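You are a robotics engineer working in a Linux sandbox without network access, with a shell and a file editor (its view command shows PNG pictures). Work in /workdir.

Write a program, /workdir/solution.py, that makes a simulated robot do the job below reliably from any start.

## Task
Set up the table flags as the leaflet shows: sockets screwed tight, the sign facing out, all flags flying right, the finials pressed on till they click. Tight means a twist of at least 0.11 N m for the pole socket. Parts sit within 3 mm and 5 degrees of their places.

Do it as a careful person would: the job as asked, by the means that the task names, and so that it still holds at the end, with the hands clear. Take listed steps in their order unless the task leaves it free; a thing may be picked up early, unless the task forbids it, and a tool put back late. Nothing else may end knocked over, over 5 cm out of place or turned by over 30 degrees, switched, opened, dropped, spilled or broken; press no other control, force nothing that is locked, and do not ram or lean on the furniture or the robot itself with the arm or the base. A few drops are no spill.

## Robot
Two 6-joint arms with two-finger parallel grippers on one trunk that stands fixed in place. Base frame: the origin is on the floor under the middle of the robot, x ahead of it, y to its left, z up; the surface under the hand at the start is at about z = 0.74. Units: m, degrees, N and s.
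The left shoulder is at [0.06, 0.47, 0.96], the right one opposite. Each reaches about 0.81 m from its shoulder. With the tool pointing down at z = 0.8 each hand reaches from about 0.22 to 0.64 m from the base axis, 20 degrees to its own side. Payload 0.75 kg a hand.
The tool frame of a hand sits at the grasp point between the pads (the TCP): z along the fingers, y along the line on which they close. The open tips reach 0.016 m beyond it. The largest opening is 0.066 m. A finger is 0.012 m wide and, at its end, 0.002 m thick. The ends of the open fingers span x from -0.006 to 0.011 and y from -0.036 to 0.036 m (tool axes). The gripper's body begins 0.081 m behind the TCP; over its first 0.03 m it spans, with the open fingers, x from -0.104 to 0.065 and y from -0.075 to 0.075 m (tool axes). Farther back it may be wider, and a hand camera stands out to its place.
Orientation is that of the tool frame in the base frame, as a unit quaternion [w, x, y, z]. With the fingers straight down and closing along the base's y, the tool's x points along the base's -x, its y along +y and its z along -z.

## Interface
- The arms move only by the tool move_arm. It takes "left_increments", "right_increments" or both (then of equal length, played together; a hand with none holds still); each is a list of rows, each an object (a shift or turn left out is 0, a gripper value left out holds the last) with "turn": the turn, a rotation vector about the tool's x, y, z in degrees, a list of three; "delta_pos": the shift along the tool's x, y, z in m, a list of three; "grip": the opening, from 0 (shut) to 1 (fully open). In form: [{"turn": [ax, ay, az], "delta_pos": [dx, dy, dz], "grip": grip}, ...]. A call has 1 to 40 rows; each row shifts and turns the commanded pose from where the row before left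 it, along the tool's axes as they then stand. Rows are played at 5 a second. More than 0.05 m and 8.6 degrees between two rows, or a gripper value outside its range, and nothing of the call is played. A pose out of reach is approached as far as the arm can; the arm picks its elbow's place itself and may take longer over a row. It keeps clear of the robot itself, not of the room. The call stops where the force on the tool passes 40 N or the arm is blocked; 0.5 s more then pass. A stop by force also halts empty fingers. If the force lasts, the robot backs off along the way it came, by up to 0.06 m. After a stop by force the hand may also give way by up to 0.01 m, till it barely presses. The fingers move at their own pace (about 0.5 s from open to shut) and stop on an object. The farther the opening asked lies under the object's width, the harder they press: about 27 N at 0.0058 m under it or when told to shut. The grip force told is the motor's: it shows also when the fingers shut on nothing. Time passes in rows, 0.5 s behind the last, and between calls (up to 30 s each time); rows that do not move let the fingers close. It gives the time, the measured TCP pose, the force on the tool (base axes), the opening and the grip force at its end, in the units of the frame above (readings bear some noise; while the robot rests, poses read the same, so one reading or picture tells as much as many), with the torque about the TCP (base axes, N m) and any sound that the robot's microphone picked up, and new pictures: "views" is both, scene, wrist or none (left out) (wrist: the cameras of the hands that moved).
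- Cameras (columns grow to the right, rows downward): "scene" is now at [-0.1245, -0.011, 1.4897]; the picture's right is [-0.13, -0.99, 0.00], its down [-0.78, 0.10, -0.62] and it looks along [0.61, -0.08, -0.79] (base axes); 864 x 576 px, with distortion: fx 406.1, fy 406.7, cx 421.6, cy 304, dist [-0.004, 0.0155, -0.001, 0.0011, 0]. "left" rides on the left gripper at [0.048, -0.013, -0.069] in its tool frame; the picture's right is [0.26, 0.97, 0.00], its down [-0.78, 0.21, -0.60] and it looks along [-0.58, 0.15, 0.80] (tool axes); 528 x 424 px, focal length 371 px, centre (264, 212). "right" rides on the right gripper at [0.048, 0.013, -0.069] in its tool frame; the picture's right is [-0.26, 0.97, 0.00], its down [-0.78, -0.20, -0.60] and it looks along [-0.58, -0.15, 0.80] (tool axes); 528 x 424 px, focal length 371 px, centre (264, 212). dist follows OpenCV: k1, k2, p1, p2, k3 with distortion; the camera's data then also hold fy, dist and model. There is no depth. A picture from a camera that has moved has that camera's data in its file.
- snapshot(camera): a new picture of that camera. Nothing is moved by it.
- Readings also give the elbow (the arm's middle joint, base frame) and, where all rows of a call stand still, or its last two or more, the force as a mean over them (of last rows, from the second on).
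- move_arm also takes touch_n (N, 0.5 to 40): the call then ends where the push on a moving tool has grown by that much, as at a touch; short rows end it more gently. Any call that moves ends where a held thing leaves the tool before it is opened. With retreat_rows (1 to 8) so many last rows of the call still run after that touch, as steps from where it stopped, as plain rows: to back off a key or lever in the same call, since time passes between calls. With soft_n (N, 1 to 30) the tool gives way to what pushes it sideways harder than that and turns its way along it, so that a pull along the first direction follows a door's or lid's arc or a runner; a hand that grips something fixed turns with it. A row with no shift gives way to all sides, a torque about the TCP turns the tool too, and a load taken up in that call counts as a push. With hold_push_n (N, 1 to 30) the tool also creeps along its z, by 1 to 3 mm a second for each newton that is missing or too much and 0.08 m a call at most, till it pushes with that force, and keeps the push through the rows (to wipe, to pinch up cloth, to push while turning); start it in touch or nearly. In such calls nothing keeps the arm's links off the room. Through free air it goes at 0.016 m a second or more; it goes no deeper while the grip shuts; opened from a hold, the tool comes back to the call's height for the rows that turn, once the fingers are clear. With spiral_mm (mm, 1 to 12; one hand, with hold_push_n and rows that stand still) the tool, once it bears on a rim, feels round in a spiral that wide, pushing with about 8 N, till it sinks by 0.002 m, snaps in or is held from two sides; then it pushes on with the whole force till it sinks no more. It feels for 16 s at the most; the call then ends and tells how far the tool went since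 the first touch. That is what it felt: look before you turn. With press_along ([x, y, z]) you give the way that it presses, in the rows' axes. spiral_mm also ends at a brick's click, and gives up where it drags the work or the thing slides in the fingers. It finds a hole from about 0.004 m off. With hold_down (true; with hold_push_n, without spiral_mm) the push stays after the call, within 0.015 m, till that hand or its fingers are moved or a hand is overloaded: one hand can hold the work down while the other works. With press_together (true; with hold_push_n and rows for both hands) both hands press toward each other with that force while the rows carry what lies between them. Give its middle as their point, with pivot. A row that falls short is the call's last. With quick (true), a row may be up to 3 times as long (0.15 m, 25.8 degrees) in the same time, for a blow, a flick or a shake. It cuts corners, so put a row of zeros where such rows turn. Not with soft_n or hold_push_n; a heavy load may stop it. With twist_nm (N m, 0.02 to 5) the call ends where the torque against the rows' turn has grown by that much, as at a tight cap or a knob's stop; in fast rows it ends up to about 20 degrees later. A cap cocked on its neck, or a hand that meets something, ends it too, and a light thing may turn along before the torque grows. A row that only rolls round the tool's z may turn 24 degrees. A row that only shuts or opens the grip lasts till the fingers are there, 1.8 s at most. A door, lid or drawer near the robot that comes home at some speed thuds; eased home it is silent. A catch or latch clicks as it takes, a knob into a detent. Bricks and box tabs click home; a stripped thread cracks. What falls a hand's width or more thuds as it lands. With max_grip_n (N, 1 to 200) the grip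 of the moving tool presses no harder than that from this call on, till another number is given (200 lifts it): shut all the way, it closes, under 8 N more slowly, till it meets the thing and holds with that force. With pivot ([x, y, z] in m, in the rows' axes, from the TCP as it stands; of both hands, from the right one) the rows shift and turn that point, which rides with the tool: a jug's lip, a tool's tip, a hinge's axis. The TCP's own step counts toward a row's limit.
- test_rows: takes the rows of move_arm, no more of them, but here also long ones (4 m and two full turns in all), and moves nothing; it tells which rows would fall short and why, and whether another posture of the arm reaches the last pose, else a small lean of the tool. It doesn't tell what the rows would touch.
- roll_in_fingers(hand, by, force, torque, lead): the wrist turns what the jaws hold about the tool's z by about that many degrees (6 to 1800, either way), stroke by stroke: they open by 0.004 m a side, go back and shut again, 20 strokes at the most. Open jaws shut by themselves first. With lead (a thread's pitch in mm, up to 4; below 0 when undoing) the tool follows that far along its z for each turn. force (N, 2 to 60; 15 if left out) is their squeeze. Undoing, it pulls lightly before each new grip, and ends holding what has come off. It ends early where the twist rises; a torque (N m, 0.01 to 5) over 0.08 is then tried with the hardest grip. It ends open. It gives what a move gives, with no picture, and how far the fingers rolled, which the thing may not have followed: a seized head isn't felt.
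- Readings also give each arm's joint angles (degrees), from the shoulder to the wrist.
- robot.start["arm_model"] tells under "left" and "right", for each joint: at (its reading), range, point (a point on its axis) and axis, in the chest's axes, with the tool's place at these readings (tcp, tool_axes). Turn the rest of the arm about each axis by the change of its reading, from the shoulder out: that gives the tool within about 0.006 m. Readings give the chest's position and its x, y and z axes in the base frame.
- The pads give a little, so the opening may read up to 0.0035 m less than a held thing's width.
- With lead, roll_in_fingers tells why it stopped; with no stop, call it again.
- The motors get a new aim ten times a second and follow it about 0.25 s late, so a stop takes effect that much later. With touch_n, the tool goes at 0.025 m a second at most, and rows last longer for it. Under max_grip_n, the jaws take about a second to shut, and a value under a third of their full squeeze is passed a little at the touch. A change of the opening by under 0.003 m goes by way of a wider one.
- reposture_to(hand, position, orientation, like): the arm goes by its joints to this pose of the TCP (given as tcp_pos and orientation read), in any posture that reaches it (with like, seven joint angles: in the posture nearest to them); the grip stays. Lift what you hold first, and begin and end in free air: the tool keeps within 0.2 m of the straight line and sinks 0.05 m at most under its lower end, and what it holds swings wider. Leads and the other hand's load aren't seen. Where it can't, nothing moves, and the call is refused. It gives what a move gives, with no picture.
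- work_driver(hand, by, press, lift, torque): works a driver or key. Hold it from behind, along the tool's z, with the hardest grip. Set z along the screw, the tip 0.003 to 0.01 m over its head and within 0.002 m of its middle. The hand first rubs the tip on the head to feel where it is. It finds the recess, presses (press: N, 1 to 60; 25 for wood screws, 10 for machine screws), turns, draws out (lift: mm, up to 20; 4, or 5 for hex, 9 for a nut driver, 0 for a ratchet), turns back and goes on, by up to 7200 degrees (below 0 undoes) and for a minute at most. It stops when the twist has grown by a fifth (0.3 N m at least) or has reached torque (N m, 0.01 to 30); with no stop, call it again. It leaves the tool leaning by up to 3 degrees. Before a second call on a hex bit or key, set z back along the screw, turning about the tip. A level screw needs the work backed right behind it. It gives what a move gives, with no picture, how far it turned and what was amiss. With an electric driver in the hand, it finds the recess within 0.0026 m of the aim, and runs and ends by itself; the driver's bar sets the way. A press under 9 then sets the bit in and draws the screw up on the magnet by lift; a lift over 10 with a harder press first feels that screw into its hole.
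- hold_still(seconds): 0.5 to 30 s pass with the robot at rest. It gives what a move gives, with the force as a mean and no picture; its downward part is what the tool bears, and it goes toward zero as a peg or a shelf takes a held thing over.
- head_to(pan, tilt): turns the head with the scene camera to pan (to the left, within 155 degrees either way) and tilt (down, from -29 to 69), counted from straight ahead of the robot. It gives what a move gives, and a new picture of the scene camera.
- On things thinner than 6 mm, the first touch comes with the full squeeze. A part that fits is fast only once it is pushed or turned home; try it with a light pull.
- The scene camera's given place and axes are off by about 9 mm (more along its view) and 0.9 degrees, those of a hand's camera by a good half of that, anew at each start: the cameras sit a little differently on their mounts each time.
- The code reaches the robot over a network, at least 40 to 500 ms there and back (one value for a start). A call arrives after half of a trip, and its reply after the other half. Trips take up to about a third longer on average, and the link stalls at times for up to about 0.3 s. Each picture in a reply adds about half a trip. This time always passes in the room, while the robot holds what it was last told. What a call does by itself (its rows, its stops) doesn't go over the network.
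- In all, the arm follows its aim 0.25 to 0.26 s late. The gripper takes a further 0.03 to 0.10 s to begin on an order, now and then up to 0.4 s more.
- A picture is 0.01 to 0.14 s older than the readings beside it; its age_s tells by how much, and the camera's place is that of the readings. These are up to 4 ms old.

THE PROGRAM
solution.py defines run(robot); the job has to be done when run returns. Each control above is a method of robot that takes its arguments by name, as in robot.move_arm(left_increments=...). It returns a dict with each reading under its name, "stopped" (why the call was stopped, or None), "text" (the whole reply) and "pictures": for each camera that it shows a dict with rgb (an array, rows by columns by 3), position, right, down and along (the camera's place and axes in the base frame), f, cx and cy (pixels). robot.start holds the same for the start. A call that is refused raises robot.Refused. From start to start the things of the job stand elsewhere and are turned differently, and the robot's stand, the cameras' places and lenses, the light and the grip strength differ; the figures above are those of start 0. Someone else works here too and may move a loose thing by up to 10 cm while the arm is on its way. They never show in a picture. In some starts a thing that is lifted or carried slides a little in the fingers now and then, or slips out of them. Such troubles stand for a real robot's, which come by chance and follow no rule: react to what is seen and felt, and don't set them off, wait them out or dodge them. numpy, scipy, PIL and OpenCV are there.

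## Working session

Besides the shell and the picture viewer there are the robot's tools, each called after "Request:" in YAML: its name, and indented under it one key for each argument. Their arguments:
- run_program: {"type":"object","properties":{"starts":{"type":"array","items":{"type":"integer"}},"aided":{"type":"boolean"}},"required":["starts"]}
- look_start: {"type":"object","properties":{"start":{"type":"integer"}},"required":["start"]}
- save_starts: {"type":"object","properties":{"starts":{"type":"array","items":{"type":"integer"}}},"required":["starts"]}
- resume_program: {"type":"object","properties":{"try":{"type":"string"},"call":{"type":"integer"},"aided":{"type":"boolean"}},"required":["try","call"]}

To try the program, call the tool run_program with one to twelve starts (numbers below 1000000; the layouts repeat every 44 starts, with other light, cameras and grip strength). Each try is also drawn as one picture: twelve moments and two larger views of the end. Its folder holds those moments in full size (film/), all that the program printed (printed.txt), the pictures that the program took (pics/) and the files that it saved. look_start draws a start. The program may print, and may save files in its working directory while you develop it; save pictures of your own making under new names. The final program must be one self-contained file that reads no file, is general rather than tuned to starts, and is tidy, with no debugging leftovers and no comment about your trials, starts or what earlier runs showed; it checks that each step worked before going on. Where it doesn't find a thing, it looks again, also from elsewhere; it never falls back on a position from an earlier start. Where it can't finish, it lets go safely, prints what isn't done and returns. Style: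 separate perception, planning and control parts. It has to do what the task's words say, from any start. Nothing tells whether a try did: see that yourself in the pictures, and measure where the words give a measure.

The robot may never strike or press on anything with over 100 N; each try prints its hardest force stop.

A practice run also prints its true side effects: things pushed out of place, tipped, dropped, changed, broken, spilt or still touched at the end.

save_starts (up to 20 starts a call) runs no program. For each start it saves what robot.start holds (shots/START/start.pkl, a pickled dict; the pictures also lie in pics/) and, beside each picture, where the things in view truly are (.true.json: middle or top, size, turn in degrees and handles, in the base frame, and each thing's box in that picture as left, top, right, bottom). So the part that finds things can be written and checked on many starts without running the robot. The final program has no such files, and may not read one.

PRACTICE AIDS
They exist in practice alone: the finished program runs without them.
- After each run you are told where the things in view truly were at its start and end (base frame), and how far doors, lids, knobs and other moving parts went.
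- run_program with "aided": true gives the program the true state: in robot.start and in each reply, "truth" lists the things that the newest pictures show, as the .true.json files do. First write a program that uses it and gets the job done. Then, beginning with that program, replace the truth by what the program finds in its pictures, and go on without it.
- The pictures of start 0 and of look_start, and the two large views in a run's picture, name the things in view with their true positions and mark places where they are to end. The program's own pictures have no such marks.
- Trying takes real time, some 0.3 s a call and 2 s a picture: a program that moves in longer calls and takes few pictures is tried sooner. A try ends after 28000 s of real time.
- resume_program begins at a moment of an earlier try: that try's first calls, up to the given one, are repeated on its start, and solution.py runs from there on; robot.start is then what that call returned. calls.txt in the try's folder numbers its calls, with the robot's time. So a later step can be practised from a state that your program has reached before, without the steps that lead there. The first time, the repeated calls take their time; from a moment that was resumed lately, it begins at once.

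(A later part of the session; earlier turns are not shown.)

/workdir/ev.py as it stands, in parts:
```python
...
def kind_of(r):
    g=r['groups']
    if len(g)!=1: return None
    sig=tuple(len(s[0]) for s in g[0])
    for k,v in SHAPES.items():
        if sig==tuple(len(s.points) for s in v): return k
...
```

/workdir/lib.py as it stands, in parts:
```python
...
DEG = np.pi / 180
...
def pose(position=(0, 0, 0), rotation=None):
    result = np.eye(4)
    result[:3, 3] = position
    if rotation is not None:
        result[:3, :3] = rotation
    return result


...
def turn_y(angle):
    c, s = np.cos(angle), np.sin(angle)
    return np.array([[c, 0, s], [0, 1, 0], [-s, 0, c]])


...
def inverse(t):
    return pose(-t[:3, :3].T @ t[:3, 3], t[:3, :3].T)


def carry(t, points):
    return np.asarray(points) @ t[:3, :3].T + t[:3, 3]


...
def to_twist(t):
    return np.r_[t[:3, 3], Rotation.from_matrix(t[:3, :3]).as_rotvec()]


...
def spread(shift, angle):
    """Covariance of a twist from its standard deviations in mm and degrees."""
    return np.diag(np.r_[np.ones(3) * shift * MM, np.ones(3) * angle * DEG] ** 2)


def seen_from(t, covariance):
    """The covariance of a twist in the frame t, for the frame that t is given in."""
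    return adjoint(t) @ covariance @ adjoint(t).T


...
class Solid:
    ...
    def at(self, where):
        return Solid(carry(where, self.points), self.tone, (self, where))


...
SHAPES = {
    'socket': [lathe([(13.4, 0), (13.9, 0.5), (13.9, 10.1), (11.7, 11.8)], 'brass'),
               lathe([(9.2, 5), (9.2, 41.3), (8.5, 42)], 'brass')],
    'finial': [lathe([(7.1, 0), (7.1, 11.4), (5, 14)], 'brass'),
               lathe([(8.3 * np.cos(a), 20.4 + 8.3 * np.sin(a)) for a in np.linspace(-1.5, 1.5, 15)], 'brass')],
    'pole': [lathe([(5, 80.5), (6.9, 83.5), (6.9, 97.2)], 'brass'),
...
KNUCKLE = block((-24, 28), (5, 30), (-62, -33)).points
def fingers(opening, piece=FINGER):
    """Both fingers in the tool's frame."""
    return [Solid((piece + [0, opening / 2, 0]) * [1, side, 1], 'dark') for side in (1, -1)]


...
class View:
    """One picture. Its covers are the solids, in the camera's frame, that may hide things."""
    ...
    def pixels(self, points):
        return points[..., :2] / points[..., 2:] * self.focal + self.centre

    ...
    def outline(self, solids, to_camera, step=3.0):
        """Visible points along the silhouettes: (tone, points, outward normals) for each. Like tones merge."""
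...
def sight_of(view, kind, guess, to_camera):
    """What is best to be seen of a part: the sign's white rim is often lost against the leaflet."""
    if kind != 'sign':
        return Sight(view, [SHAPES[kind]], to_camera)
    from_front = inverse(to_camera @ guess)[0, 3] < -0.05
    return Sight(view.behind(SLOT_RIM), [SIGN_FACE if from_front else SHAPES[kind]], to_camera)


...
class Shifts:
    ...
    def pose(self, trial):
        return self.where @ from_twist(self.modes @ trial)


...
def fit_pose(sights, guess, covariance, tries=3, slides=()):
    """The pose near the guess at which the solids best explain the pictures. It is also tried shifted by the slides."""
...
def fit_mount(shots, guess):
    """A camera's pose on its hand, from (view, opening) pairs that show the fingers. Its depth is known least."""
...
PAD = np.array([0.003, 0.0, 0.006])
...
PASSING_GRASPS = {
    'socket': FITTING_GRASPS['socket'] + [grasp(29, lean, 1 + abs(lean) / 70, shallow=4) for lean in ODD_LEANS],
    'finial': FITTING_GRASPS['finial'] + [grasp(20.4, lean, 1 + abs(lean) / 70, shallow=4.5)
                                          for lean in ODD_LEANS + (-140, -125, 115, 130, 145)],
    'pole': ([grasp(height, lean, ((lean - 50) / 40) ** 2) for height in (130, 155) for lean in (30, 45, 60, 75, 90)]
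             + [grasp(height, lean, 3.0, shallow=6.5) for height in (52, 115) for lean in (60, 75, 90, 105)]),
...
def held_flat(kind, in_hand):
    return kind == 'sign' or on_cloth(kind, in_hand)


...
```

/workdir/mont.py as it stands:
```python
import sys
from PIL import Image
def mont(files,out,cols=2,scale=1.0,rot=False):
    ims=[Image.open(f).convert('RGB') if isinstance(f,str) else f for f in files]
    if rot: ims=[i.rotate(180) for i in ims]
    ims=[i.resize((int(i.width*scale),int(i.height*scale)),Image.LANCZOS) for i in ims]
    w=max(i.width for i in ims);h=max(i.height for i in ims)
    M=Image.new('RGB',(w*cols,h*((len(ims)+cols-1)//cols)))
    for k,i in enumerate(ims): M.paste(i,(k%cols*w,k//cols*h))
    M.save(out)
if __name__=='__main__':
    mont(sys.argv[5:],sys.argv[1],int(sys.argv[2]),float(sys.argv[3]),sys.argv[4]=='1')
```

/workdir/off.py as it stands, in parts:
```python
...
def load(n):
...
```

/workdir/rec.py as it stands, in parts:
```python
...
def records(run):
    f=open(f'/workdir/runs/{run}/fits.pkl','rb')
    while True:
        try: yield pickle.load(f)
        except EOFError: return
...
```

```bash
cd /workdir; cat > t852.py <<'E'
import json, numpy as np, sys, time
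from PIL import Image
from lib import *
from mont import mont
np.set_printoptions(precision=3, suppress=True, linewidth=200)
def view(d,n):
    j=json.load(open(d+f'{n}.json')); j['rgb']=np.array(Image.open(d+f'{n}.png').convert('RGB')); return View(j)
def nominal(side):
    s=1 if side=='right' else -1
    R=np.array([[-0.26*s,0.97,0],[-0.78,-0.20*s,-0.60],[-0.58,-0.15*s,0.80]]).T
    u,_,v=np.linalg.svd(R); return pose([0.048,0.013*s,-0.069],u@v)
def overlay(v,items,z=2):
    im=cv2.resize(v.rgb,None,fx=z,fy=z,interpolation=cv2.INTER_CUBIC)
    for solids,M,col in items:
        for _,pts,_ in v.outline(solids,M,4):
            for u in v.pixels(pts): cv2.circle(im,(int((u[0]+.5)*z),int((u[1]+.5)*z)),1,col,-1)
    return Image.fromarray(im).rotate(180)
if __name__=='__main__':
    d='runs/046_start852593/pics/'
    f=fit_mount([(view(d,'034_right'),0.066),(view(d,'032_right'),0.046)],nominal('right')); print(f.support,f.pose[:3,3]); mount=f.pose
    hold=PASSING_GRASPS['flag'][0].in_hand
    ims=[]
    for n in (991,996,1006,1016,1043):
        v=view(d,f'{n}_right'); v.covers=[s.at(inverse(mount)) for s in fingers(0.0006)+fingers(0.0006,KNUCKLE)]
        res=[]
        for a in range(-90,91,10):
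            g=pose(PAD)@pose(rotation=turn_y(a*DEG))@pose(-PAD)@hold
            s=sight_of(v,'flag',g,inverse(mount)); pads=inverse(g)@pose(PAD)
            fit=fit_pose([s],g,seen_from(pads,spread(np.array([4,.3,4]),np.array([.6,5,.6]))))
            sw=to_twist(fit.pose@inverse(hold))[3:]/DEG
            res.append((fit.score,a,fit,sw))
        res.sort(key=lambda r:-r[0])
        print(n,[(round(r[0]),r[1],round(r[2].support,2),r[2].points,r[3].round(0)[1]) for r in res[:5]], [(round(r[0]),round(r[2].support,2),r[2].points) for r in res if r[1]==0], carry(inverse(res[0][2].pose),PAD))
        ims.append(overlay(v,[(SHAPES['flag'],inverse(mount)@res[0][2].pose,(0,255,0)),(SHAPES['flag'],inverse(mount)@hold,(255,0,0))]))
    mont(ims,'v/a.png',3,0.6)
E
python3 t852.py
```

```text
0.8051042174116645 [ 0.047  0.013 -0.067]
991 [(65, 0, np.float64(0.98), 100, np.float64(5.0)), (65, 10, np.float64(0.97), 101, np.float64(5.0)), (62, 20, np.float64(0.99), 96, np.float64(5.0)), (44, -10, np.float64(0.68), 94, np.float64(-6.0)), (33, 30, np.float64(0.54), 100, np.float64(22.0))] [(65, np.float64(0.98), 100)] [ 0.    -0.087  0.065]
996 [(98, 70, np.float64(0.88), 151, np.float64(57.0)), (97, 60, np.float64(0.87), 149, np.float64(56.0)), (95, 50, np.float64(0.86), 148, np.float64(55.0)), (92, 40, np.float64(0.85), 149, np.float64(54.0)), (67, 80, np.float64(0.58), 155, np.float64(74.0))] [(22, np.float64(0.34), 103)] [ 0.    -0.083  0.061]
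1006 [(101, 60, np.float64(0.89), 150, np.float64(58.0)), (99, 70, np.float64(0.89), 150, np.float64(58.0)), (97, 50, np.float64(0.87), 149, np.float64(55.0)), (93, 40, np.float64(0.86), 149, np.float64(54.0)), (67, 80, np.float64(0.58), 153, np.float64(73.0))] [(21, np.float64(0.32), 107)] [ 0.    -0.084  0.061]
1016 [(96, 70, np.float64(0.86), 151, np.float64(58.0)), (94, 60, np.float64(0.84), 149, np.float64(56.0)), (93, 50, np.float64(0.84), 148, np.float64(55.0)), (91, 40, np.float64(0.84), 150, np.float64(55.0)), (66, 80, np.float64(0.57), 155, np.float64(75.0))] [(25, np.float64(0.37), 106)] [ 0.    -0.083  0.061]
1043 [(21, 0, np.float64(0.34), 115, np.float64(2.0)), (18, 10, np.float64(0.28), 106, np.float64(2.0)), (14, 30, np.float64(0.18), 116, np.float64(30.0)), (14, -30, np.float64(0.25), 102, np.float64(-28.0)), (13, 20, np.float64(0.18), 105, np.float64(20.0))] [(21, np.float64(0.34), 115)] [-0.    -0.077  0.047]
```

View /workdir/v/a.png

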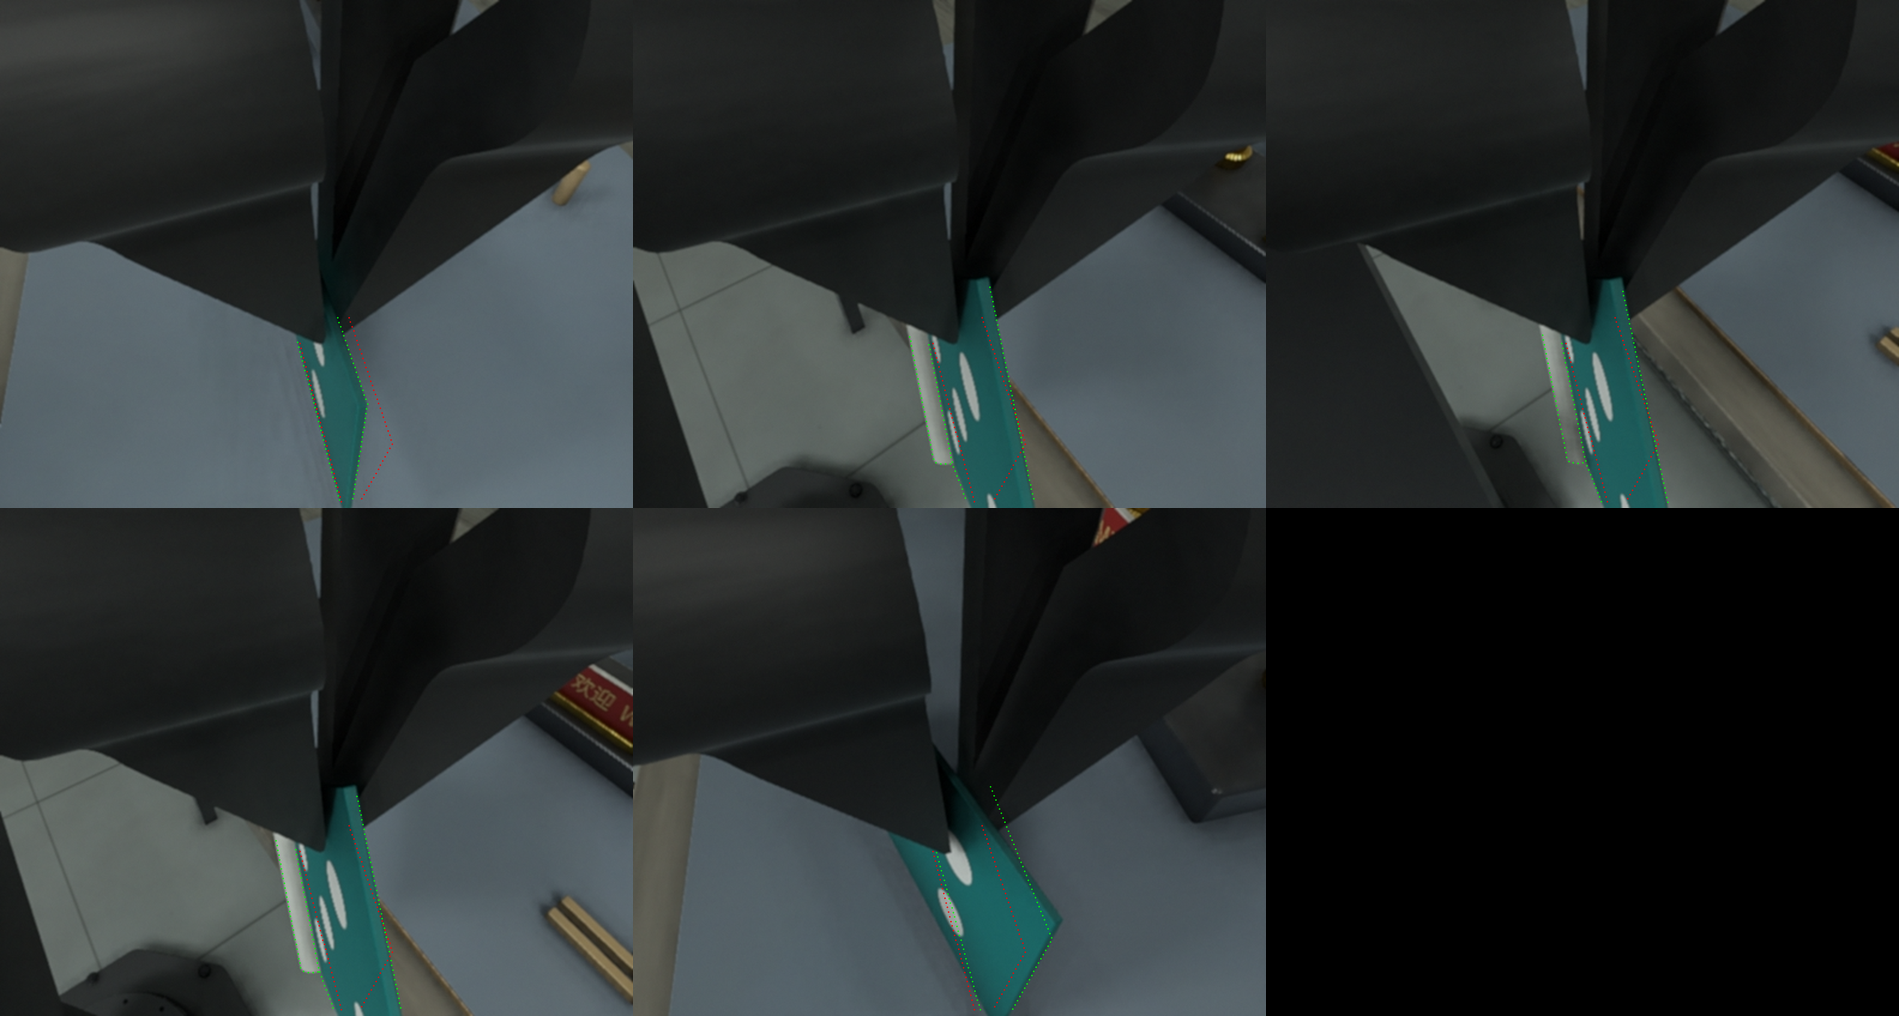

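```bash
cd /workdir; for f in runs/0{28,29,30,31,32,33,34,35,36,37,38,39,40,41,42,43,44,45,46}_*/printed.txt; do grep -H -v -E "set up|^$" $f 2>/dev/null | sed 's#runs/##; s#/printed.txt##' | cut -c1-170; done | head -90; ls runs | sed 's/_start.*//' | uniq -c | tail -22 | tr '\n' ' '
```

```text
028_start11:pressing the middle finial on: the finial does not go onto the mast
028_start11:pressing the middle finial on: the finial does not go onto the mast
028_start14:putting the right socket on: the socket is not where it was
028_start14:putting the sign in: the sign does not go onto the slot
028_start14:putting the sign in: the sign does not go onto the slot
028_start29:putting the middle socket on: the socket slipped out of the left hand
028_start43:putting the right pole in: the pole does not go onto the socket
028_start43:pressing the middle finial on: neither hand can bring the finial to its place
028_start43:pressing the middle finial on: neither hand can bring the finial to its place
028_start43:pressing the middle finial on: neither hand can bring the finial to its place
028_start43:pressing the middle finial on: neither hand can bring the finial to its place
028_start43:pressing the middle finial on: neither hand can bring the finial to its place
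028_start43:FAILED pressing the middle finial on
028_start5:putting the middle pole in: the pole is not where it was
028_start5:putting the middle pole in: the pole is not where it was
028_start5:putting the middle pole in: the left hand was stopped on its way: stopped in row 2 (left hand): the force on the tool passed its limit at 56 N (the readings ar
028_start5:putting the middle flag on: the right hand cannot bring the flag to its place
028_start5:putting the middle flag on: neither hand can bring the flag to its place
028_start5:putting the middle flag on: neither hand can bring the flag to its place
028_start5:putting the middle flag on: neither hand can bring the flag to its place
028_start5:putting the middle flag on: neither hand can bring the flag to its place
028_start5:FAILED putting the middle flag on
028_start6:putting the left socket on: the socket does not go onto the stud
031_start47:finding the board: the right arm cannot follow a straight way
031_start47:screwing the right socket tight: the fingers missed the socket
031_start47:screwing the right socket tight: the fingers missed the socket
031_start47:screwing the right socket tight: the fingers missed the socket
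031_start47:screwing the right socket tight: the fingers missed the socket
031_start47:screwing the right socket tight: the fingers missed the socket
031_start47:FAILED screwing the right socket tight
031_start48:putting the right socket on: the socket is not where it was
031_start48:putting the sign in: the sign did not stay on the slot
031_start48:putting the sign in: no sign is to be found
031_start48:putting the sign in: no sign is to be found
031_start48:putting the sign in: the sign did not come along
031_start48:putting the sign in: the right arm was stopped: stopped in row 16 (right hand): the force on the tool passed its limit at 40 N (the readings are from after th
031_start48:FAILED putting the sign in
031_start50:putting the left flag on: the flag does not go onto the pole
031_start50:putting the left flag on: the flag does not go onto the pole
031_start54:putting the sign in: the right arm was stopped: out of reach
031_start54:putting the sign in: the sign did not stay on the slot
031_start54:putting the sign in: no sign is to be found
031_start54:putting the sign in: no sign is to be found
031_start54:putting the sign in: no sign is to be found
031_start54:FAILED putting the sign in
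031_start85:putting the left flag on: the flag does not go onto the pole
031_start85:pressing the left finial on: the left arm was stopped: out of reach
031_start85:pressing the left finial on: the finial does not go onto the mast
031_start86:putting the middle socket on: the socket is not where it was
031_start86:screwing the middle socket tight: the right hand has no free way
031_start86:screwing the middle socket tight: the right hand has no free way
031_start86:screwing the middle socket tight: the right hand has no free way
031_start86:screwing the middle socket tight: the right hand has no free way
031_start86:screwing the middle socket tight: the right hand has no free way
031_start86:FAILED screwing the middle socket tight
032_start47:putting the middle socket on: the socket slipped out of the left hand
032_start50:putting the left flag on: the flag does not go onto the pole
032_start50:putting the left flag on: the flag does not go onto the pole
032_start51:putting the left flag on: the flag does not go onto the pole
032_start54:putting the left flag on: the flag does not go onto the pole
032_start54:putting the left flag on: the flag does not go onto the pole
032_start54:pressing the middle finial on: no finial is to be found
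032_start54:pressing the left finial on: no finial is to be found
032_start57:putting the left socket on: the socket is not where it was
032_start59:putting the right pole in: the fingers missed the pole
032_start67:putting the left flag on: the flag does not go onto the pole
032_start67:pressing the left finial on: no finial is to be found
032_start84:setting the middle flag right: neither hand can turn the flag
032_start86:putting the right socket on: the socket slipped out of the left hand
033_start0:again: neither hand can bring the pole to its place
033_start0:again: neither hand can bring the pole to its place
033_start0:again: neither hand can bring the pole to its place
033_start0:again: the pole is not where it was
033_start0:again: the pole is not where it was
033_start1:again: the pole is not where it was
033_start1:again: the pole is not where it was
033_start1:again: neither hand can bring the pole to its place
033_start1:again: the pole is not where it was
033_start1:again: the pole is not where it was
033_start2:Traceback (most recent call last):
033_start2:  File "<frozen runpy>", line 203, in _run_module_as_main
033_start2:  File "<frozen runpy>", line 88, in _run_code
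033_start2:    got = runpy.run_path("solution.py")["run"](Robot())
033_start2:  File "solution.py", line 2434, in run
033_start2:    job.attempt('again', again); log('END', job.robot.calls, job.robot.last['time_s'])
033_start2:    ~~~~~~~~~~~^^^^^^^^^^^^^^^^
033_start2:  File "solution.py", line 2229, in attempt
033_start2:    action()
033_start2:    ~~~~~~^^
      1 023       1 024       1 025       4 026       6 027       8 028       4 029       1 030      12 031      12 032       6 033       6 034      12 035      12 036      12 037       1 038       1 039       1 040       1 041       6 044      12 045      12 046 
```

```bash
cd /workdir; python3 - <<'E'
from PIL import Image
from mont import mont
d='runs/046_start852593/pics/'
a=Image.open(d+'999_left.png').rotate(180).crop((0,300,260,424)).resize((1040,496),Image.LANCZOS)
b=Image.open(d+'991_right.png').rotate(180).crop((420,110,528,200)).resize((540,450),Image.LANCZOS)
mont([a,b],'v/a.png',2)
E
cat sweep.py; cat rec.py | head -40; cat ev.py | head -40
```

```text
from off import *
import sys, time
def setup(n):
    r,B,parts,L,R,T=load(n)
    for p in parts:
        if p.kind in SET_DOWN: p.colour='brass'
    return B,parts,[L,R]
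def sweep(n,kinds):
    B,parts,hands=setup(n); out=[]
    for h in hands: h.q=h.calibration.joints(h.home)
    fitted={}
    def inst(kind,colour,bearer,place):
        j=JOINTS[kind]; seat=mouth_of(bearer.kind,bearer.pose)@pose(-j.depth*UP)
        part=sorted([p for p in parts if p.kind==kind and not p.fitted and (kind!='flag' or p.colour==colour)],key=lambda p:p.foot[1])[0]
        if kind in kinds:
            t=time.time(); w=plan_carry(hands,part,seat,j.rise)
            out.append('%s%d:%s%.1f%s'%(kind[:2],place,w.hand.side[0] if w.hand else '-',w.cost,'*' if w.station is not None else ''))
        part.pose,part.fitted=seat,True; fitted[kind,place]=part
    for k in range(3): inst('socket','brass',Part('stud',pose(STUDS[k])),k)
    inst('sign','red',Part('slot',pose(SLOT)),1)
    for k in range(3): inst('pole','brass',fitted['socket',k],k)
    for k in range(3):
        pole=fitted['pole',k]; inst('flag',FLAG_COLOURS[k],pole,k); pole.pose=pose(pole.foot,turn([POLE_LEAN,0,0])); fitted['flag',k].pose=pole.pose@pose(COLLAR*UP)
    for k in range(3): inst('finial','brass',Part('mast',fitted['flag',k].pose),k)
    print(n,B[:2],' '.join(out),flush=True)
if __name__=='__main__':
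    for n in map(int,sys.argv[2:]): sweep(n,sys.argv[1].split(','))
from off import *
import glob
from PIL import Image
def records(run):
    f=open(f'/workdir/runs/{run}/fits.pkl','rb')
    while True:
        try: yield pickle.load(f)
        except EOFError: return
def sight_of(run,r):
    calls=[int(l.split()[0]) for l in open(f'/workdir/runs/{run}/times.txt') if l.split()[4]!='0']
    pics=sorted(glob.glob(f'/workdir/runs/{run}/pics/*.png'),key=lambda p:int(p.split('/')[-1].split('_')[0]))
    g=[pics[calls.index(r['call'])-len(calls)]]
    v=View(dict(rgb=np.array(Image.open(g[0]).convert('RGB')),f=r['focal'][0],fy=r['focal'][1],cx=r['centre'][0]+.5,cy=r['centre'][1]+.5,right=[1,0,0],down=[0,1,0],along=[0,0,1],position=[0,0,0]))
    v.covers=[Solid(*c) for c in r['covers']]; v.pose=inverse(r['to_camera'])
    return Sight(v,[[Solid(*s) for s in g] for g in r['groups']],r['to_camera'])
def truth(r,name):
    t=[t for t in r['truth'] if t['name']==name]
    return t and ((np.array(t[0]['centre'])-r['B'])*1000,t[0]['tilt'],t[0]['yaw'])
from rec import *
import sys
def kind_of(r):
    g=r['groups']
    if len(g)!=1: return None
    sig=tuple(len(s[0]) for s in g[0])
    for k,v in SHAPES.items():
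        if sig==tuple(len(s.points) for s in v): return k
def evaluate(run,kinds):
    for r in records(run):
        k=kind_of(r)
        if k in kinds:
            s=sight_of(run,r); s.groups=[SHAPES[k]]
            f=fit_pose([s],r['guess'],r['cov'])
            tip=[0,0,HEIGHT[k] if k=='mast' else 0]
            d=carry(r['to_camera']@f.pose,tip)-carry(r['to_camera']@r['pose'],tip); ray=unit(carry(r['to_camera']@f.pose,tip))
            yield r,k,s,f,d@ray,np.linalg.norm(d-ray*(d@ray))
if __name__=='__main__':
    for run in sys.argv[2:]:
        n=0;sup={}
        for r,k,s,f,depth,lat in evaluate(run,sys.argv[1].split(',')):
            n+=1; sup.setdefault(k,[]).append((r['support'],f.support))
            if lat>0.0012 or f.support<r['support']-0.15: print(run,r['call'],r['n']+0,k,'sup %.2f->%.2f'%(r['support'],f.support),'depth %.1f lat %.1f'%(depth*1e3,lat*1e3))
        print(run,n,{k:np.mean(v,0).round(2) for k,v in sup.items()})
```

View /workdir/v/a.png

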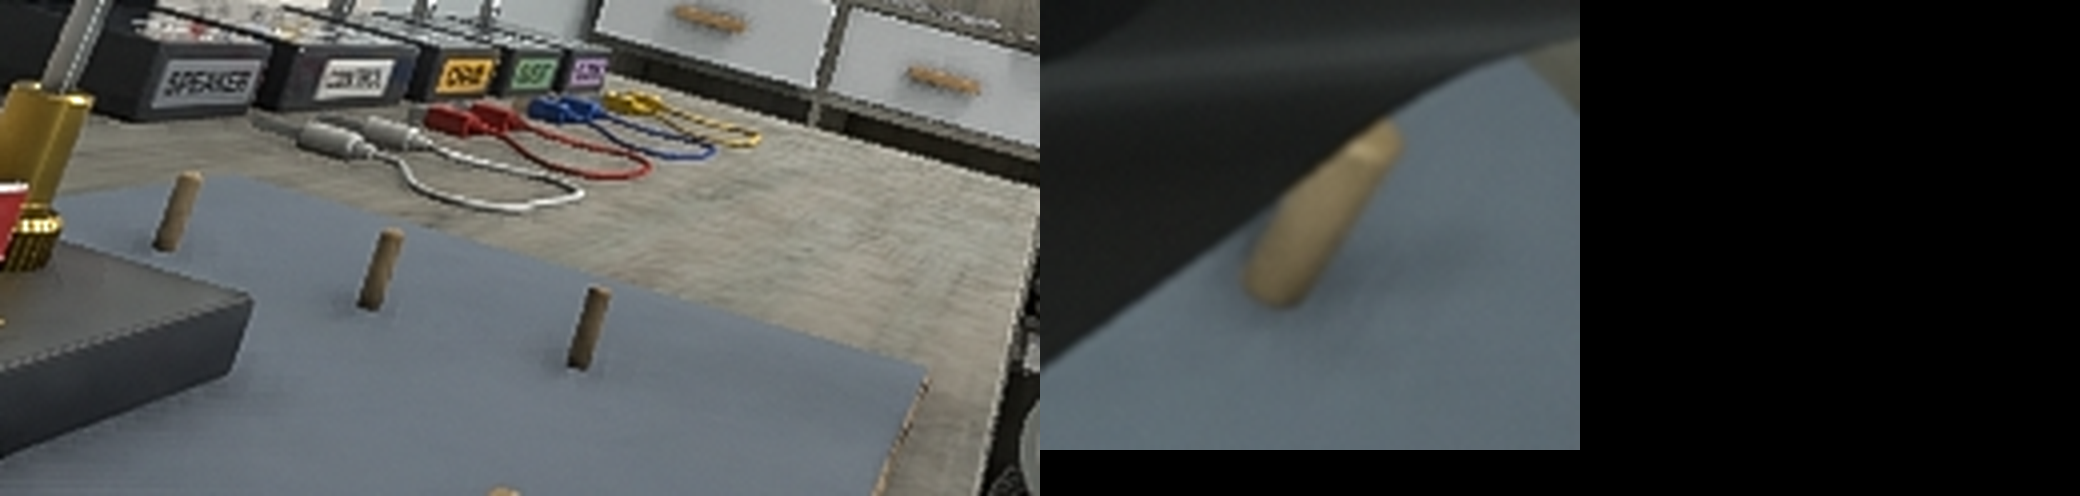

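```bash
cd /workdir; grep -H -E "slipped|did not come along|missed the" runs/0*/printed.txt | sed 's#runs/##; s#/printed.txt##' | cut -c1-150 | grep -v "screwing" | head -50; echo; grep -h -A3 -E "^STEP putting the left flag" runs/035_start*/dev.txt | head -20; grep -h -E "^plan flag" -A9 runs/035_start88/dev.txt | cut -c1-220 | tail -32
```

```text
028_start29:putting the middle socket on: the socket slipped out of the left hand
031_start48:putting the sign in: the sign did not come along
032_start47:putting the middle socket on: the socket slipped out of the left hand
032_start59:putting the right pole in: the fingers missed the pole
032_start86:putting the right socket on: the socket slipped out of the left hand
035_start121:putting the left socket on: the socket slipped out of the left hand
035_start121:putting the left socket on: the socket slipped out of the left hand
036_start465:putting the left socket on: the socket slipped out of the left hand
036_start472:pressing the left finial on: the fingers missed the finial
036_start472:pressing the left finial on: the fingers missed the finial
036_start472:pressing the left finial on: the fingers missed the finial
036_start472:setting the flags to fly right: the fingers missed the finial
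036_start479:putting the right socket on: the socket slipped out of the right hand
036_start479:putting the left socket on: the socket slipped out of the left hand
046_start718916:putting the left socket on: the socket slipped out of the left hand
046_start852593:putting the middle socket on: the socket slipped out of the left hand
046_start852593:putting the left flag on: the fingers missed the flag

STEP putting the left flag on 843 1393.3
stock fl2 fi3 fi2 fi1 plinth []
plan flag 3.0 right [-137.3   -8.2  860. ]
r look 161 c851 sup 0.60/57 inn [ 0.2 -1.2 -0.5] 0.5
--
STEP putting the left flag on 779 1205.7
stock fl2 fi1 fi3 fi4 plinth []
plan flag 3.1 right [-152.5  -68.7  860. ]
r look 147 c787 sup 0.68/63 inn [ 0.  -1.5 -0.6] 0.5
--
STEP putting the left flag on 917 1409.3
stock fl2 fi1 fi5 fiL247 plinth []
plan flag 3.0 right [-180.    -8.4  860. ]
r look 152 c925 sup 0.76/81 inn [-0.   0.4 -0.3] 0.2
--
STEP putting the left flag on 897 1529.6
stock fl1 fi1 fi4 fi5 plinth []
plan flag 3.0 right [-184.   -53.8  860. ]
r look 159 c905 sup 0.63/96 inn [-0.1 -0.3 -0.1] 0.2
--
r look 161 c881 sup 0.64/176 inn [0.8 0.3 0.9] 0.1
    find flag 0.94/228 moved [-0.3 -1.  -0.3] c [  99.7 -325.6  787.3] tilt 0.5 T [ 100 -317  784] -90 0
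    opening 12.8 29.5
r look 162 c885 sup 0.93/98 inn [-0.1 -0.4 -0.3] 0.1 held 0.87/237 pad [ 0.7 -0.1 63.2] c [ 100.9 -323.4  817.6] tilt 2.8 T [ 100 -317  818] -90 0
plan flag 0.0 right False
r look 163 c889 sup 0.00/0 inn [ 0.2 -0.2  0.4] 0.0 held 0.87/228 pad [ 0.3  0.1 64.7] c [  73.8  -51.3 1017.8] tilt 4.1 T [  76  -44 1015] -91 3
r look 164 c892 sup 0.00/0 inn [ 0.   0.  -0.1] 0.0 held 0.87/232 pad [ 0.4  0.8 64.5] c [  73.   -54.3 1016.3] tilt 1.1 T [  76  -45 1013] -90 1
r look 165 c895 sup 0.00/0 inn [ 0.3  0.3 -0.7] 0.1 held 0.86/236 pad [ 0.4  1.  64.4] c [  72.4  -55.4 1017.3] tilt 1.7 T [  76  -46 1013] -90 1
    find pole 0.00/0 moved [0. 0. 0.] c [ 74.   0. 876.] tilt 0.0 T [ 73   0 876] 95 0
    side step [ 20.2 -79.9   0. ]
r look 166 c898 sup 0.98/7 inn [0.2 0.  0.2] 0.2 held 0.86/236 pad [ 0.4  1.2 64.3] c [  93.6 -135.5 1012.5] tilt 1.8 T [  97 -125 1008] -89 2
    find pole 0.74/58 moved [-0.3 -0.1  0.2] c [ 73.   -0.2 876.2] tilt 0.5 T [ 73   0 876] 95 0
    aim step [-0.8  1.3 -0.7] [ 0.6 -0.6 -0.1] miss [ 22.5 -83.2  10.1] [-1.7  0.2 -0.7] sd [1.3 2.2 1.1]
r look 167 c900 sup 0.00/0 inn [-0.1 -0.2 -0.1] 0.0 held 0.85/236 pad [ 0.4  1.2 64.3] c [  72.5  -55.2 1013.7] tilt 1.8 T [  76  -46 1009] -90 2
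--
plan flag 2.9 right False
r look 178 c946 sup 0.81/184 inn [-0.1  0.6 -0. ] 0.2
    find flag 0.89/170 moved [-1.4 -3.8  0.1] c [ -50.5 -323.1  784.1] tilt 0.2 T [ -50 -317  784] -90 0
r look 179 c948 sup 0.83/163 inn [-0.1 -0.1  0.2] 0.1
    find flag 0.85/226 moved [0.  0.2 0.6] c [ -50.6 -322.9  784.7] tilt 0.1 T [ -50 -317  784] -90 0
    opening 12.9 30.6
r look 180 c952 sup 0.79/134 inn [-0.  -0.1 -0.4] 0.0 held 0.79/248 pad [ 0.6 -0.6 61.7] c [ -52.3 -320.7  816.3] tilt 2.8 T [ -52 -316  818] -90 0
plan flag 0.0 right False
r look 181 c957 sup 0.00/0 inn [0.  0.  0.2] 0.2 held 0.84/247 pad [ 0.6  0.2 61.8] c [  50.3   78.7 1016.8] tilt 0.4 T [  53   83 1017] -121 3
r look 182 c960 sup 0.00/0 inn [0.3 0.6 0.6] 0.1 held 0.83/247 pad [ 0.6  0.3 61.8] c [  49.8   79.  1016.3] tilt 0.4 T [  52   84 1016] -121 3
    find pole 0.00/0 moved [0. 0. 0.] c [ 74. 125. 876.] tilt 0.0 T [ 73 124 876] -159 0
    side step [ -7.3 -89.1   0. ]
r look 183 c963 sup 0.00/0 inn [1.2 0.3 0.5] 0.1 held 0.86/247 pad [ 0.6  0.2 61.8] c [  41.8   -9.6 1009.8] tilt 0.9 T [  44   -5 1010] -121 2
    find pole 0.84/62 moved [ 0.2 -0.   0.2] c [ 73.7 125.2 876.2] tilt 0.4 T [ 73 124 876] -159 0
    aim step [0.1 0.1 2. ] [-0.2 -0.3 -0. ] miss [ -5. -89.   9.] [  0.7  -0.1 -29.9] sd [1.5 1.9 1.1]
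r look 184 c965 sup 0.00/0 inn [-0.  -0.1  0. ] 0.3 held 0.83/247 pad [ 0.6  0.3 61.8] c [  50.2   78.3 1010.5] tilt 0.5 T [  52   83 1011] -121 3
    find pole 0.00/0 moved [0. 0. 0.] c [ 74. 125. 876.] tilt 0.0 T [ 73 124 876] -159 0
```

```bash
cd /workdir; grep -H -E "held .* pad \[ *-?0\.? +-[6-9][0-9]" runs/03[1245]_*/dev.txt | sed -E 's#runs/##; s#/dev.txt##; s/sup .* held/held/' | cut -c1-170 | awk '{k=$1; c[k]++; if (c[k]<=2) print}' | head -70
```

```text
031_start75:r look 140 c779 held 0.99/96 pad [  0.  -79.2  57.6] c [ -49.9 -318.8  818.6] tilt 0.7 T [ -51 -318  818] -90 0
031_start75:r look 141 c782 held 0.99/96 pad [  0.  -79.1  57.6] c [-154.3   -2.6  894.4] tilt 0.5 T [-155   -3  895] -110 1
032_start47:r look 135 c755 held 0.99/100 pad [  0.  -79.9  57. ] c [  97.1 -320.6  819. ] tilt 0.3 T [  98 -318  819] -91 0
032_start47:r look 136 c759 held 0.99/100 pad [  0.  -79.9  57. ] c [-133.8 -163.5  897.2] tilt 0.5 T [-132 -163  896] -70 3
032_start48:r look 163 c877 held 0.99/105 pad [  0.  -80.   57.8] c [ -48.8 -321.5  818.3] tilt 0.6 T [ -51 -318  818] -90 0
032_start48:r look 164 c880 held 0.96/105 pad [  0.  -80.   57.8] c [-142.4 -118.9  898.4] tilt 0.3 T [-144 -115  898] -110 0
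032_start50:r look 157 c925 held 0.98/108 pad [  0.  -80.5  56.9] c [ -46.3 -319.6  817.4] tilt 0.5 T [ -52 -318  817] -90 0
032_start50:r look 158 c928 held 0.97/107 pad [  0.  -80.5  56.9] c [-189.2  -66.2  895.5] tilt 0.2 T [-190  -64  896] -111 0
032_start51:r look 155 c775 held 0.98/106 pad [ -0.  -80.3  57.3] c [ -49.8 -318.1  819.5] tilt 0.8 T [ -49 -318  820] -90 0
032_start51:r look 156 c778 held 0.97/107 pad [ -0.  -80.3  57.3] c [-169.5 -111.1  894.3] tilt 0.4 T [-169 -112  896] -110 1
032_start54:r look 165 c828 held 0.88/106 pad [  0.  -80.7  57.1] c [ -49.7 -320.   819.6] tilt 1.0 T [ -51 -318  818] -89 0
032_start54:r look 166 c831 held 0.79/106 pad [  0.  -80.7  57.1] c [-132.1 -108.4  893.9] tilt 0.5 T [-129 -107  892] -110 1
032_start59:r look 159 c817 held 0.97/103 pad [  0.  -80.   57.9] c [ -49.3 -317.5  818.7] tilt 0.5 T [ -49 -318  819] -90 0
032_start59:r look 160 c820 held 0.97/102 pad [  0.  -80.   57.9] c [-118.2  -50.5  894.4] tilt 0.3 T [-116  -51  894] -110 1
032_start67:r look 165 c784 held 1.00/84 pad [ -0.  -80.   57.7] c [ -51.  -322.3  819.5] tilt 0.6 T [ -51 -318  818] -90 0
032_start67:r look 166 c787 held 1.00/83 pad [ -0.  -80.   57.7] c [-108.5 -166.3  894.8] tilt 0.3 T [-107 -162  893] -110 1
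032_start84:r look 142 c819 held 0.99/110 pad [  0.  -80.2  57.2] c [  97.7 -322.2  819.1] tilt 0.4 T [ 100 -317  817] -90 0
032_start84:r look 143 c823 held 0.99/110 pad [  0.  -80.2  57.2] c [-217.5 -120.7  895.2] tilt 0.2 T [-217 -122  897] -70 0
032_start85:r look 160 c845 held 1.00/94 pad [ -0.  -79.8  57.1] c [ -53.3 -320.7  819.6] tilt 0.8 T [ -51 -317  818] -90 0
032_start85:r look 161 c848 held 0.99/95 pad [ -0.  -79.8  57.1] c [-151.1  -64.   894.9] tilt 0.2 T [-151  -63  894] -109 0
032_start86:r look 162 c973 held 0.99/109 pad [ -0.  -79.7  59.6] c [ 104.8 -316.8  817.3] tilt 0.9 T [ 101 -318  818] -90 1
032_start86:r look 163 c977 held 0.99/109 pad [ -0.  -79.7  59.6] c [-268.6  -64.2  896.3] tilt 0.4 T [-270  -61  899] -71 0
035_start100:r look 163 c858 held 0.67/191 pad [  0.  -80.6  57.6] c [ -51.7 -320.8  819.2] tilt 0.6 T [ -51 -317  817] -91 0
035_start100:r look 164 c861 held 0.81/195 pad [  0.  -80.6  57.6] c [-156.8  -57.2  894.3] tilt 0.3 T [-155  -56  893] -109 1
035_start106:r look 149 c793 held 0.97/109 pad [ -0.  -80.1  57.4] c [ -48.7 -319.6  818. ] tilt 0.9 T [ -51 -318  819] -90 0
035_start106:r look 150 c796 held 0.96/110 pad [ -0.  -80.1  57.4] c [-171.2 -118.7  893.8] tilt 0.5 T [-171 -117  896] -110 1
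035_start112:r look 154 c931 held 1.00/96 pad [  0.  -80.1  57. ] c [ -41.2 -319.9  820. ] tilt 0.8 T [ -50 -317  819] -90 0
035_start112:r look 155 c934 held 0.98/96 pad [  0.  -80.1  57. ] c [-196.4  -56.5  896.9] tilt 0.3 T [-199  -52  897] -111 0
035_start115:r look 144 c846 held 0.99/94 pad [ -0.  -80.3  57.9] c [ 100.3 -318.9  820. ] tilt 0.7 T [ 101 -317  820] -90 0
035_start115:r look 145 c850 held 0.99/94 pad [ -0.  -80.3  57.9] c [-165.4 -104.1  894.6] tilt 0.1 T [-166 -106  895] -70 0
035_start120:r look 155 c854 held 0.96/111 pad [  0.  -80.8  57.9] c [ -49.4 -321.5  819.5] tilt 0.8 T [ -51 -318  817] -90 0
035_start120:r look 156 c857 held 0.97/111 pad [  0.  -80.8  57.9] c [-151.6  -12.3  893.7] tilt 0.3 T [-152  -10  893] -110 1
035_start121:r look 150 c889 held 1.00/41 pad [  0.  -80.7  58.1] c [ 102.7 -321.3  817.7] tilt 0.6 T [  98 -318  815] -90 0
035_start121:r look 151 c893 held 1.00/41 pad [  0.  -80.7  58.1] c [-173.3 -115.9  894.1] tilt 0.1 T [-177 -112  894] -71 0
035_start126:r look 130 c758 held 0.99/107 pad [  0.  -80.7  55.8] c [ 100.  -319.1  819.5] tilt 0.4 T [  99 -317  819] -90 0
035_start126:r look 131 c762 held 0.98/107 pad [  0.  -80.7  55.8] c [-156.1 -158.1  894.6] tilt 0.1 T [-156 -157  895] -110 0
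035_start130:r look 148 c961 held 0.99/119 pad [ -0.  -81.   59.9] c [  98.  -319.   819.1] tilt 0.2 T [  98 -318  819] -91 0
035_start130:r look 149 c965 held 0.99/118 pad [ -0.  -81.   59.9] c [-274.8  -70.4  895.3] tilt 0.2 T [-277  -74  897] -70 1
035_start90:r look 156 c833 held 0.87/86 pad [ -0.  -79.5  57.9] c [ -50.4 -322.3  820.8] tilt 0.6 T [ -51 -318  818] -90 0
035_start90:r look 157 c836 held 0.89/84 pad [ -0.  -79.5  57.9] c [-106.4 -161.3  893.1] tilt 0.2 T [-104 -158  891] -110 1
035_start98:r look 142 c780 held 0.99/107 pad [  0.  -80.8  58. ] c [ -52.7 -318.1  818.8] tilt 0.6 T [ -52 -318  818] -90 0
035_start98:r look 143 c783 held 0.99/107 pad [  0.  -80.8  58. ] c [-124.1 -110.4  893.3] tilt 0.5 T [-122 -111  893] -110 1
```

```bash
cd /workdir; nproc; cat > t853.py <<'E'
from t852 import *
import glob, os
def one(run):
    d=f'runs/{run}/pics/'
    names=sorted([os.path.basename(p)[:-4] for p in glob.glob(d+'*_right.png')],key=lambda n:int(n.split('_')[0]))[1:]
    f=fit_mount([(view(d,names[1]),0.066),(view(d,names[0]),0.046)],nominal('right')); mount=f.pose
    out=[]
    for n in names[int(len(names)*.5):]:
        v=view(d,n); t=v.told@inverse(mount)
        if not (t[1,3]<-0.25 and t[2,3]<0.87 and abs(t[0,1])>0.9): continue
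        v.covers=[s.at(inverse(mount)) for s in fingers(0.0006)+fingers(0.0006,KNUCKLE)]
        lean=np.arccos(-t[2,2])/DEG; g=PASSING_GRASPS['flag'][int(np.clip(round(lean/15),0,3))].in_hand
        s=sight_of(v,'flag',g,inverse(mount)); pads=inverse(g)@pose(PAD)
        fit=fit_pose([s],g,seen_from(pads,spread(np.array([4,.3,4]),np.array([.4,4,.4]))))
        if fit.support>0.8: out.append(f'{n} lean {lean:.0f} sup {fit.support:.2f}/{fit.points} pad {(carry(inverse(fit.pose),PAD)*1e3).round(1)} swing {to_twist(fit.pose@inverse(g))[4]/DEG:.1f}')
    print(run,'%.2f'%f.support,(mount[:3,3]*1e3).round(1),out,flush=True)
if __name__=='__main__':
    from multiprocessing import Pool
    Pool(4).map(one,[os.path.basename(p) for p in sorted(glob.glob('runs/04[56]_*'))])
E
OMP_NUM_THREADS=1 python3 t853.py | cut -c1-260
```

```text
2
045_start2 0.69 [ 51.8   6.7 -80.9] []
045_start12 0.91 [ 45.8  13.6 -58.2] []
045_start15 0.68 [ 50.7  15.5 -71.7] []
045_start1 0.70 [ 57.7   9.1 -80.4] []
045_start14 0.83 [ 50.2  13.6 -68.6] []
045_start19 0.70 [ 53.9  14.9 -81.9] []
045_start10 0.79 [ 42.7  14.4 -67.5] []
045_start21 0.66 [ 54.7  15.6 -70.3] []
045_start43 0.80 [ 43.   12.8 -69.2] []
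045_start8 0.81 [ 44.6   5.4 -70.7] []
046_start539038 0.74 [ 48.6  12.6 -75.1] ['846_right lean 12 sup 0.99/97 pad [ -0.1 -80.3  57.7] swing -0.6', '908_right lean 2 sup 0.93/88 pad [  0.8 -79.9  76.5] swing 0.1', '912_right lean 3 sup 0.99/95 pad [ -0.1 -80.1  58.5] swing -0.2']
046_start438251 0.77 [ 53.3  12.  -73. ] []
045_start5 0.73 [ 52.3  17.6 -76.7] []
045_start904 0.86 [ 51.1  14.9 -67.4] []
046_start547822 0.74 [ 49.4  15.4 -72.3] ['914_right lean 1 sup 0.99/107 pad [ -0.1 -80.3  57.6] swing 0.3']
046_start462095 0.73 [ 56.6  12.6 -69.1] ['827_right lean 2 sup 0.92/107 pad [  0.7 -80.5  76.9] swing -0.3', '831_right lean 2 sup 0.97/116 pad [ -0.1 -80.6  58.5] swing -0.4']
046_start575362 0.71 [ 46.5  19.1 -76.7] ['950_right lean 2 sup 0.98/87 pad [  0.3 -80.1  69.7] swing -0.4', '954_right lean 2 sup 1.00/90 pad [ -0.1 -80.8  57.2] swing -0.1']
046_start634478 0.79 [ 50.7  11.1 -70.6] ['1052_right lean 15 sup 0.98/115 pad [ -0.1 -81.5  55.7] swing -0.5', '1131_right lean 15 sup 0.96/113 pad [ -0.1 -80.7  58. ] swing -0.8']
046_start742825 0.78 [ 47.6  11.5 -71.2] []
046_start609475 0.80 [ 57.7  11.7 -69.3] ['850_right lean 4 sup 0.94/107 pad [  0.7 -80.4  75.3] swing -0.3', '854_right lean 4 sup 0.96/120 pad [ -0.1 -79.9  58.7] swing 0.1']
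046_start852593 0.81 [ 46.9  12.8 -66.8] ['987_right lean 4 sup 0.97/94 pad [  0.6 -80.1  73.3] swing -0.3', '991_right lean 4 sup 0.97/101 pad [  0.3 -86.8  65.6] swing 5.1']
046_start718916 0.69 [ 56.9  11.3 -70.8] []
046_start792172 0.74 [ 55.9  15.4 -76.2] ['948_right lean 13 sup 0.98/111 pad [  0.3 -81.1  69.7] swing -1.7', '952_right lean 13 sup 0.99/121 pad [ -0.1 -80.6  56.4] swing -0.3', '1024_right lean 2 sup 0.97/102 pad [  0.5 -79.6  72.1] swing -0.6', '1028_right
046_start872632 0.74 [ 52.2  14.8 -79.1] ['1022_right lean 3 sup 0.98/97 pad [ -0.  -80.5  58.3] swing -0.4']
```

```bash
cd /workdir; ls runs/*/fits.pkl | sed 's#runs/##; s#_start.*##' | uniq -c | tr '\n' ' '; cat > t854.py <<'E'
from ev import *
import glob
rows=[]
for p in sorted(glob.glob('runs/03[25]_*/fits.pkl')+glob.glob('runs/04[45]_*/fits.pkl')):
    run=p.split('/')[1]; out=[]
    for r in records(run):
        k=kind_of(r)
        if k not in ('sign','flag'): continue
        cam=inverse(r['to_camera'])
        if np.linalg.norm(cam[:3,3])>0.12: continue
        g=r['guess']
        if not held_flat(k,g): continue
        spot=carry(inverse(g),PAD); d=(carry(inverse(r['pose']),PAD)-spot)*1e3; sw=to_twist(r['pose']@inverse(g))[4]/DEG
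        out.append('%s%.2f(%.0f,%.0f,%.0f°)'%(k[0],r['support'],d[1],d[2],sw)); rows.append((k,r['support'],d[1],d[2],sw))
    if out: print(run,' '.join(out)[:330])
E
python3 t854.py
```

```text
      6 027       8 028       4 029       1 030      12 031      12 032       6 033       6 034      12 035       6 044      12 045 032_start47 s0.94(-0,1,-1°) s0.99(-0,1,-1°) s0.99(-0,1,-1°) s0.99(-0,1,-1°) s0.98(-0,1,-1°) s0.98(0,0,1°) s0.99(0,1,0°) f0.99(-1,0,-1°) f0.99(-1,0,2°) f0.99(-2,1,0°) f0.99(-2,1,0°)
032_start48 s0.91(3,1,-1°) s0.98(3,1,-1°) s0.98(3,1,-1°) s0.99(3,1,-1°) s0.99(3,1,-1°) s0.99(3,0,-1°) f0.99(0,1,-0°) f0.96(0,1,-0°)
032_start50 s0.96(-0,4,-1°) s0.99(-0,3,-1°) s0.99(-0,3,-1°) s0.99(-0,3,-1°) s0.99(-0,3,1°) s0.99(-0,3,1°) s0.99(-0,3,1°) f0.98(0,0,-0°) f0.97(0,0,-0°)
032_start51 s0.87(0,-1,-5°) s1.00(0,-0,-1°) s0.99(0,-1,-1°) s0.99(0,-0,-1°) s0.99(0,-0,-1°) s0.99(-0,-0,0°) s0.99(-0,-0,0°) s0.99(-0,-0,1°) f0.98(0,0,-0°) f0.97(0,1,-0°)
032_start53 s0.99(0,3,-1°) s0.95(-0,3,0°) s0.95(-0,3,0°) s0.95(-0,3,0°) s0.93(0,4,-2°) s0.95(-0,5,0°)
032_start54 s0.93(-0,0,0°) s0.89(0,-0,0°) s0.89(0,-0,0°) s0.90(0,-0,1°) s0.88(0,-0,1°) s0.85(0,-0,2°) s0.85(0,-0,3°) s0.84(0,-0,3°) f0.88(-2,2,-0°) f0.79(-2,2,-0°)
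032_start57 s0.99(-0,0,1°) s0.99(-0,1,1°) s0.99(-0,0,1°) s0.99(-0,0,1°) s0.99(-0,0,1°) s0.99(-0,0,1°)
032_start59 s0.99(0,1,-0°) s1.00(0,1,-0°) s1.00(0,1,-0°) s1.00(0,1,-0°) s1.00(-0,1,2°) s0.99(-0,0,3°) s1.00(-0,1,2°) s1.00(-0,1,3°) f0.97(-0,1,-0°) f0.97(-0,1,-0°)
032_start67 s0.94(-0,0,-0°) s0.92(-0,3,-2°) s0.87(0,-0,-1°) s0.87(0,-0,-1°) s0.90(0,-0,-0°) s0.95(0,-0,-1°) s0.99(-0,-0,0°) f1.00(-3,2,0°) f1.00(-2,2,0°)
032_start84 s0.96(0,1,-0°) s0.99(2,1,-2°) s0.94(1,-0,-1°) s0.96(1,1,-1°) s0.92(1,0,-1°) s1.00(1,0,-1°) f0.99(-0,1,-0°) f0.99(-0,0,-0°) f0.98(-3,2,0°) f0.98(-3,2,0°)
032_start85 s0.97(0,3,-1°) s0.98(-0,1,0°) s0.98(0,2,-0°) s1.00(0,1,-0°) s0.99(0,1,-0°) s1.00(-0,1,0°) f1.00(-3,2,-0°) f0.99(-3,2,0°)
032_start86 s0.98(0,-1,-0°) s0.95(0,-1,-0°) s0.96(0,-1,-0°) s0.96(0,-1,0°) s0.97(0,-1,-0°) s0.95(0,-1,0°) s0.98(0,-1,0°) s0.97(0,-1,0°) s0.93(0,-1,1°) s0.95(0,-1,1°) s0.93(-9,-1,1°) s0.98(0,-1,0°) f0.99(-1,-0,-0°) f0.99(-1,-0,-0°) f0.97(-1,1,-1°) f0.98(-1,1,-1°)
```

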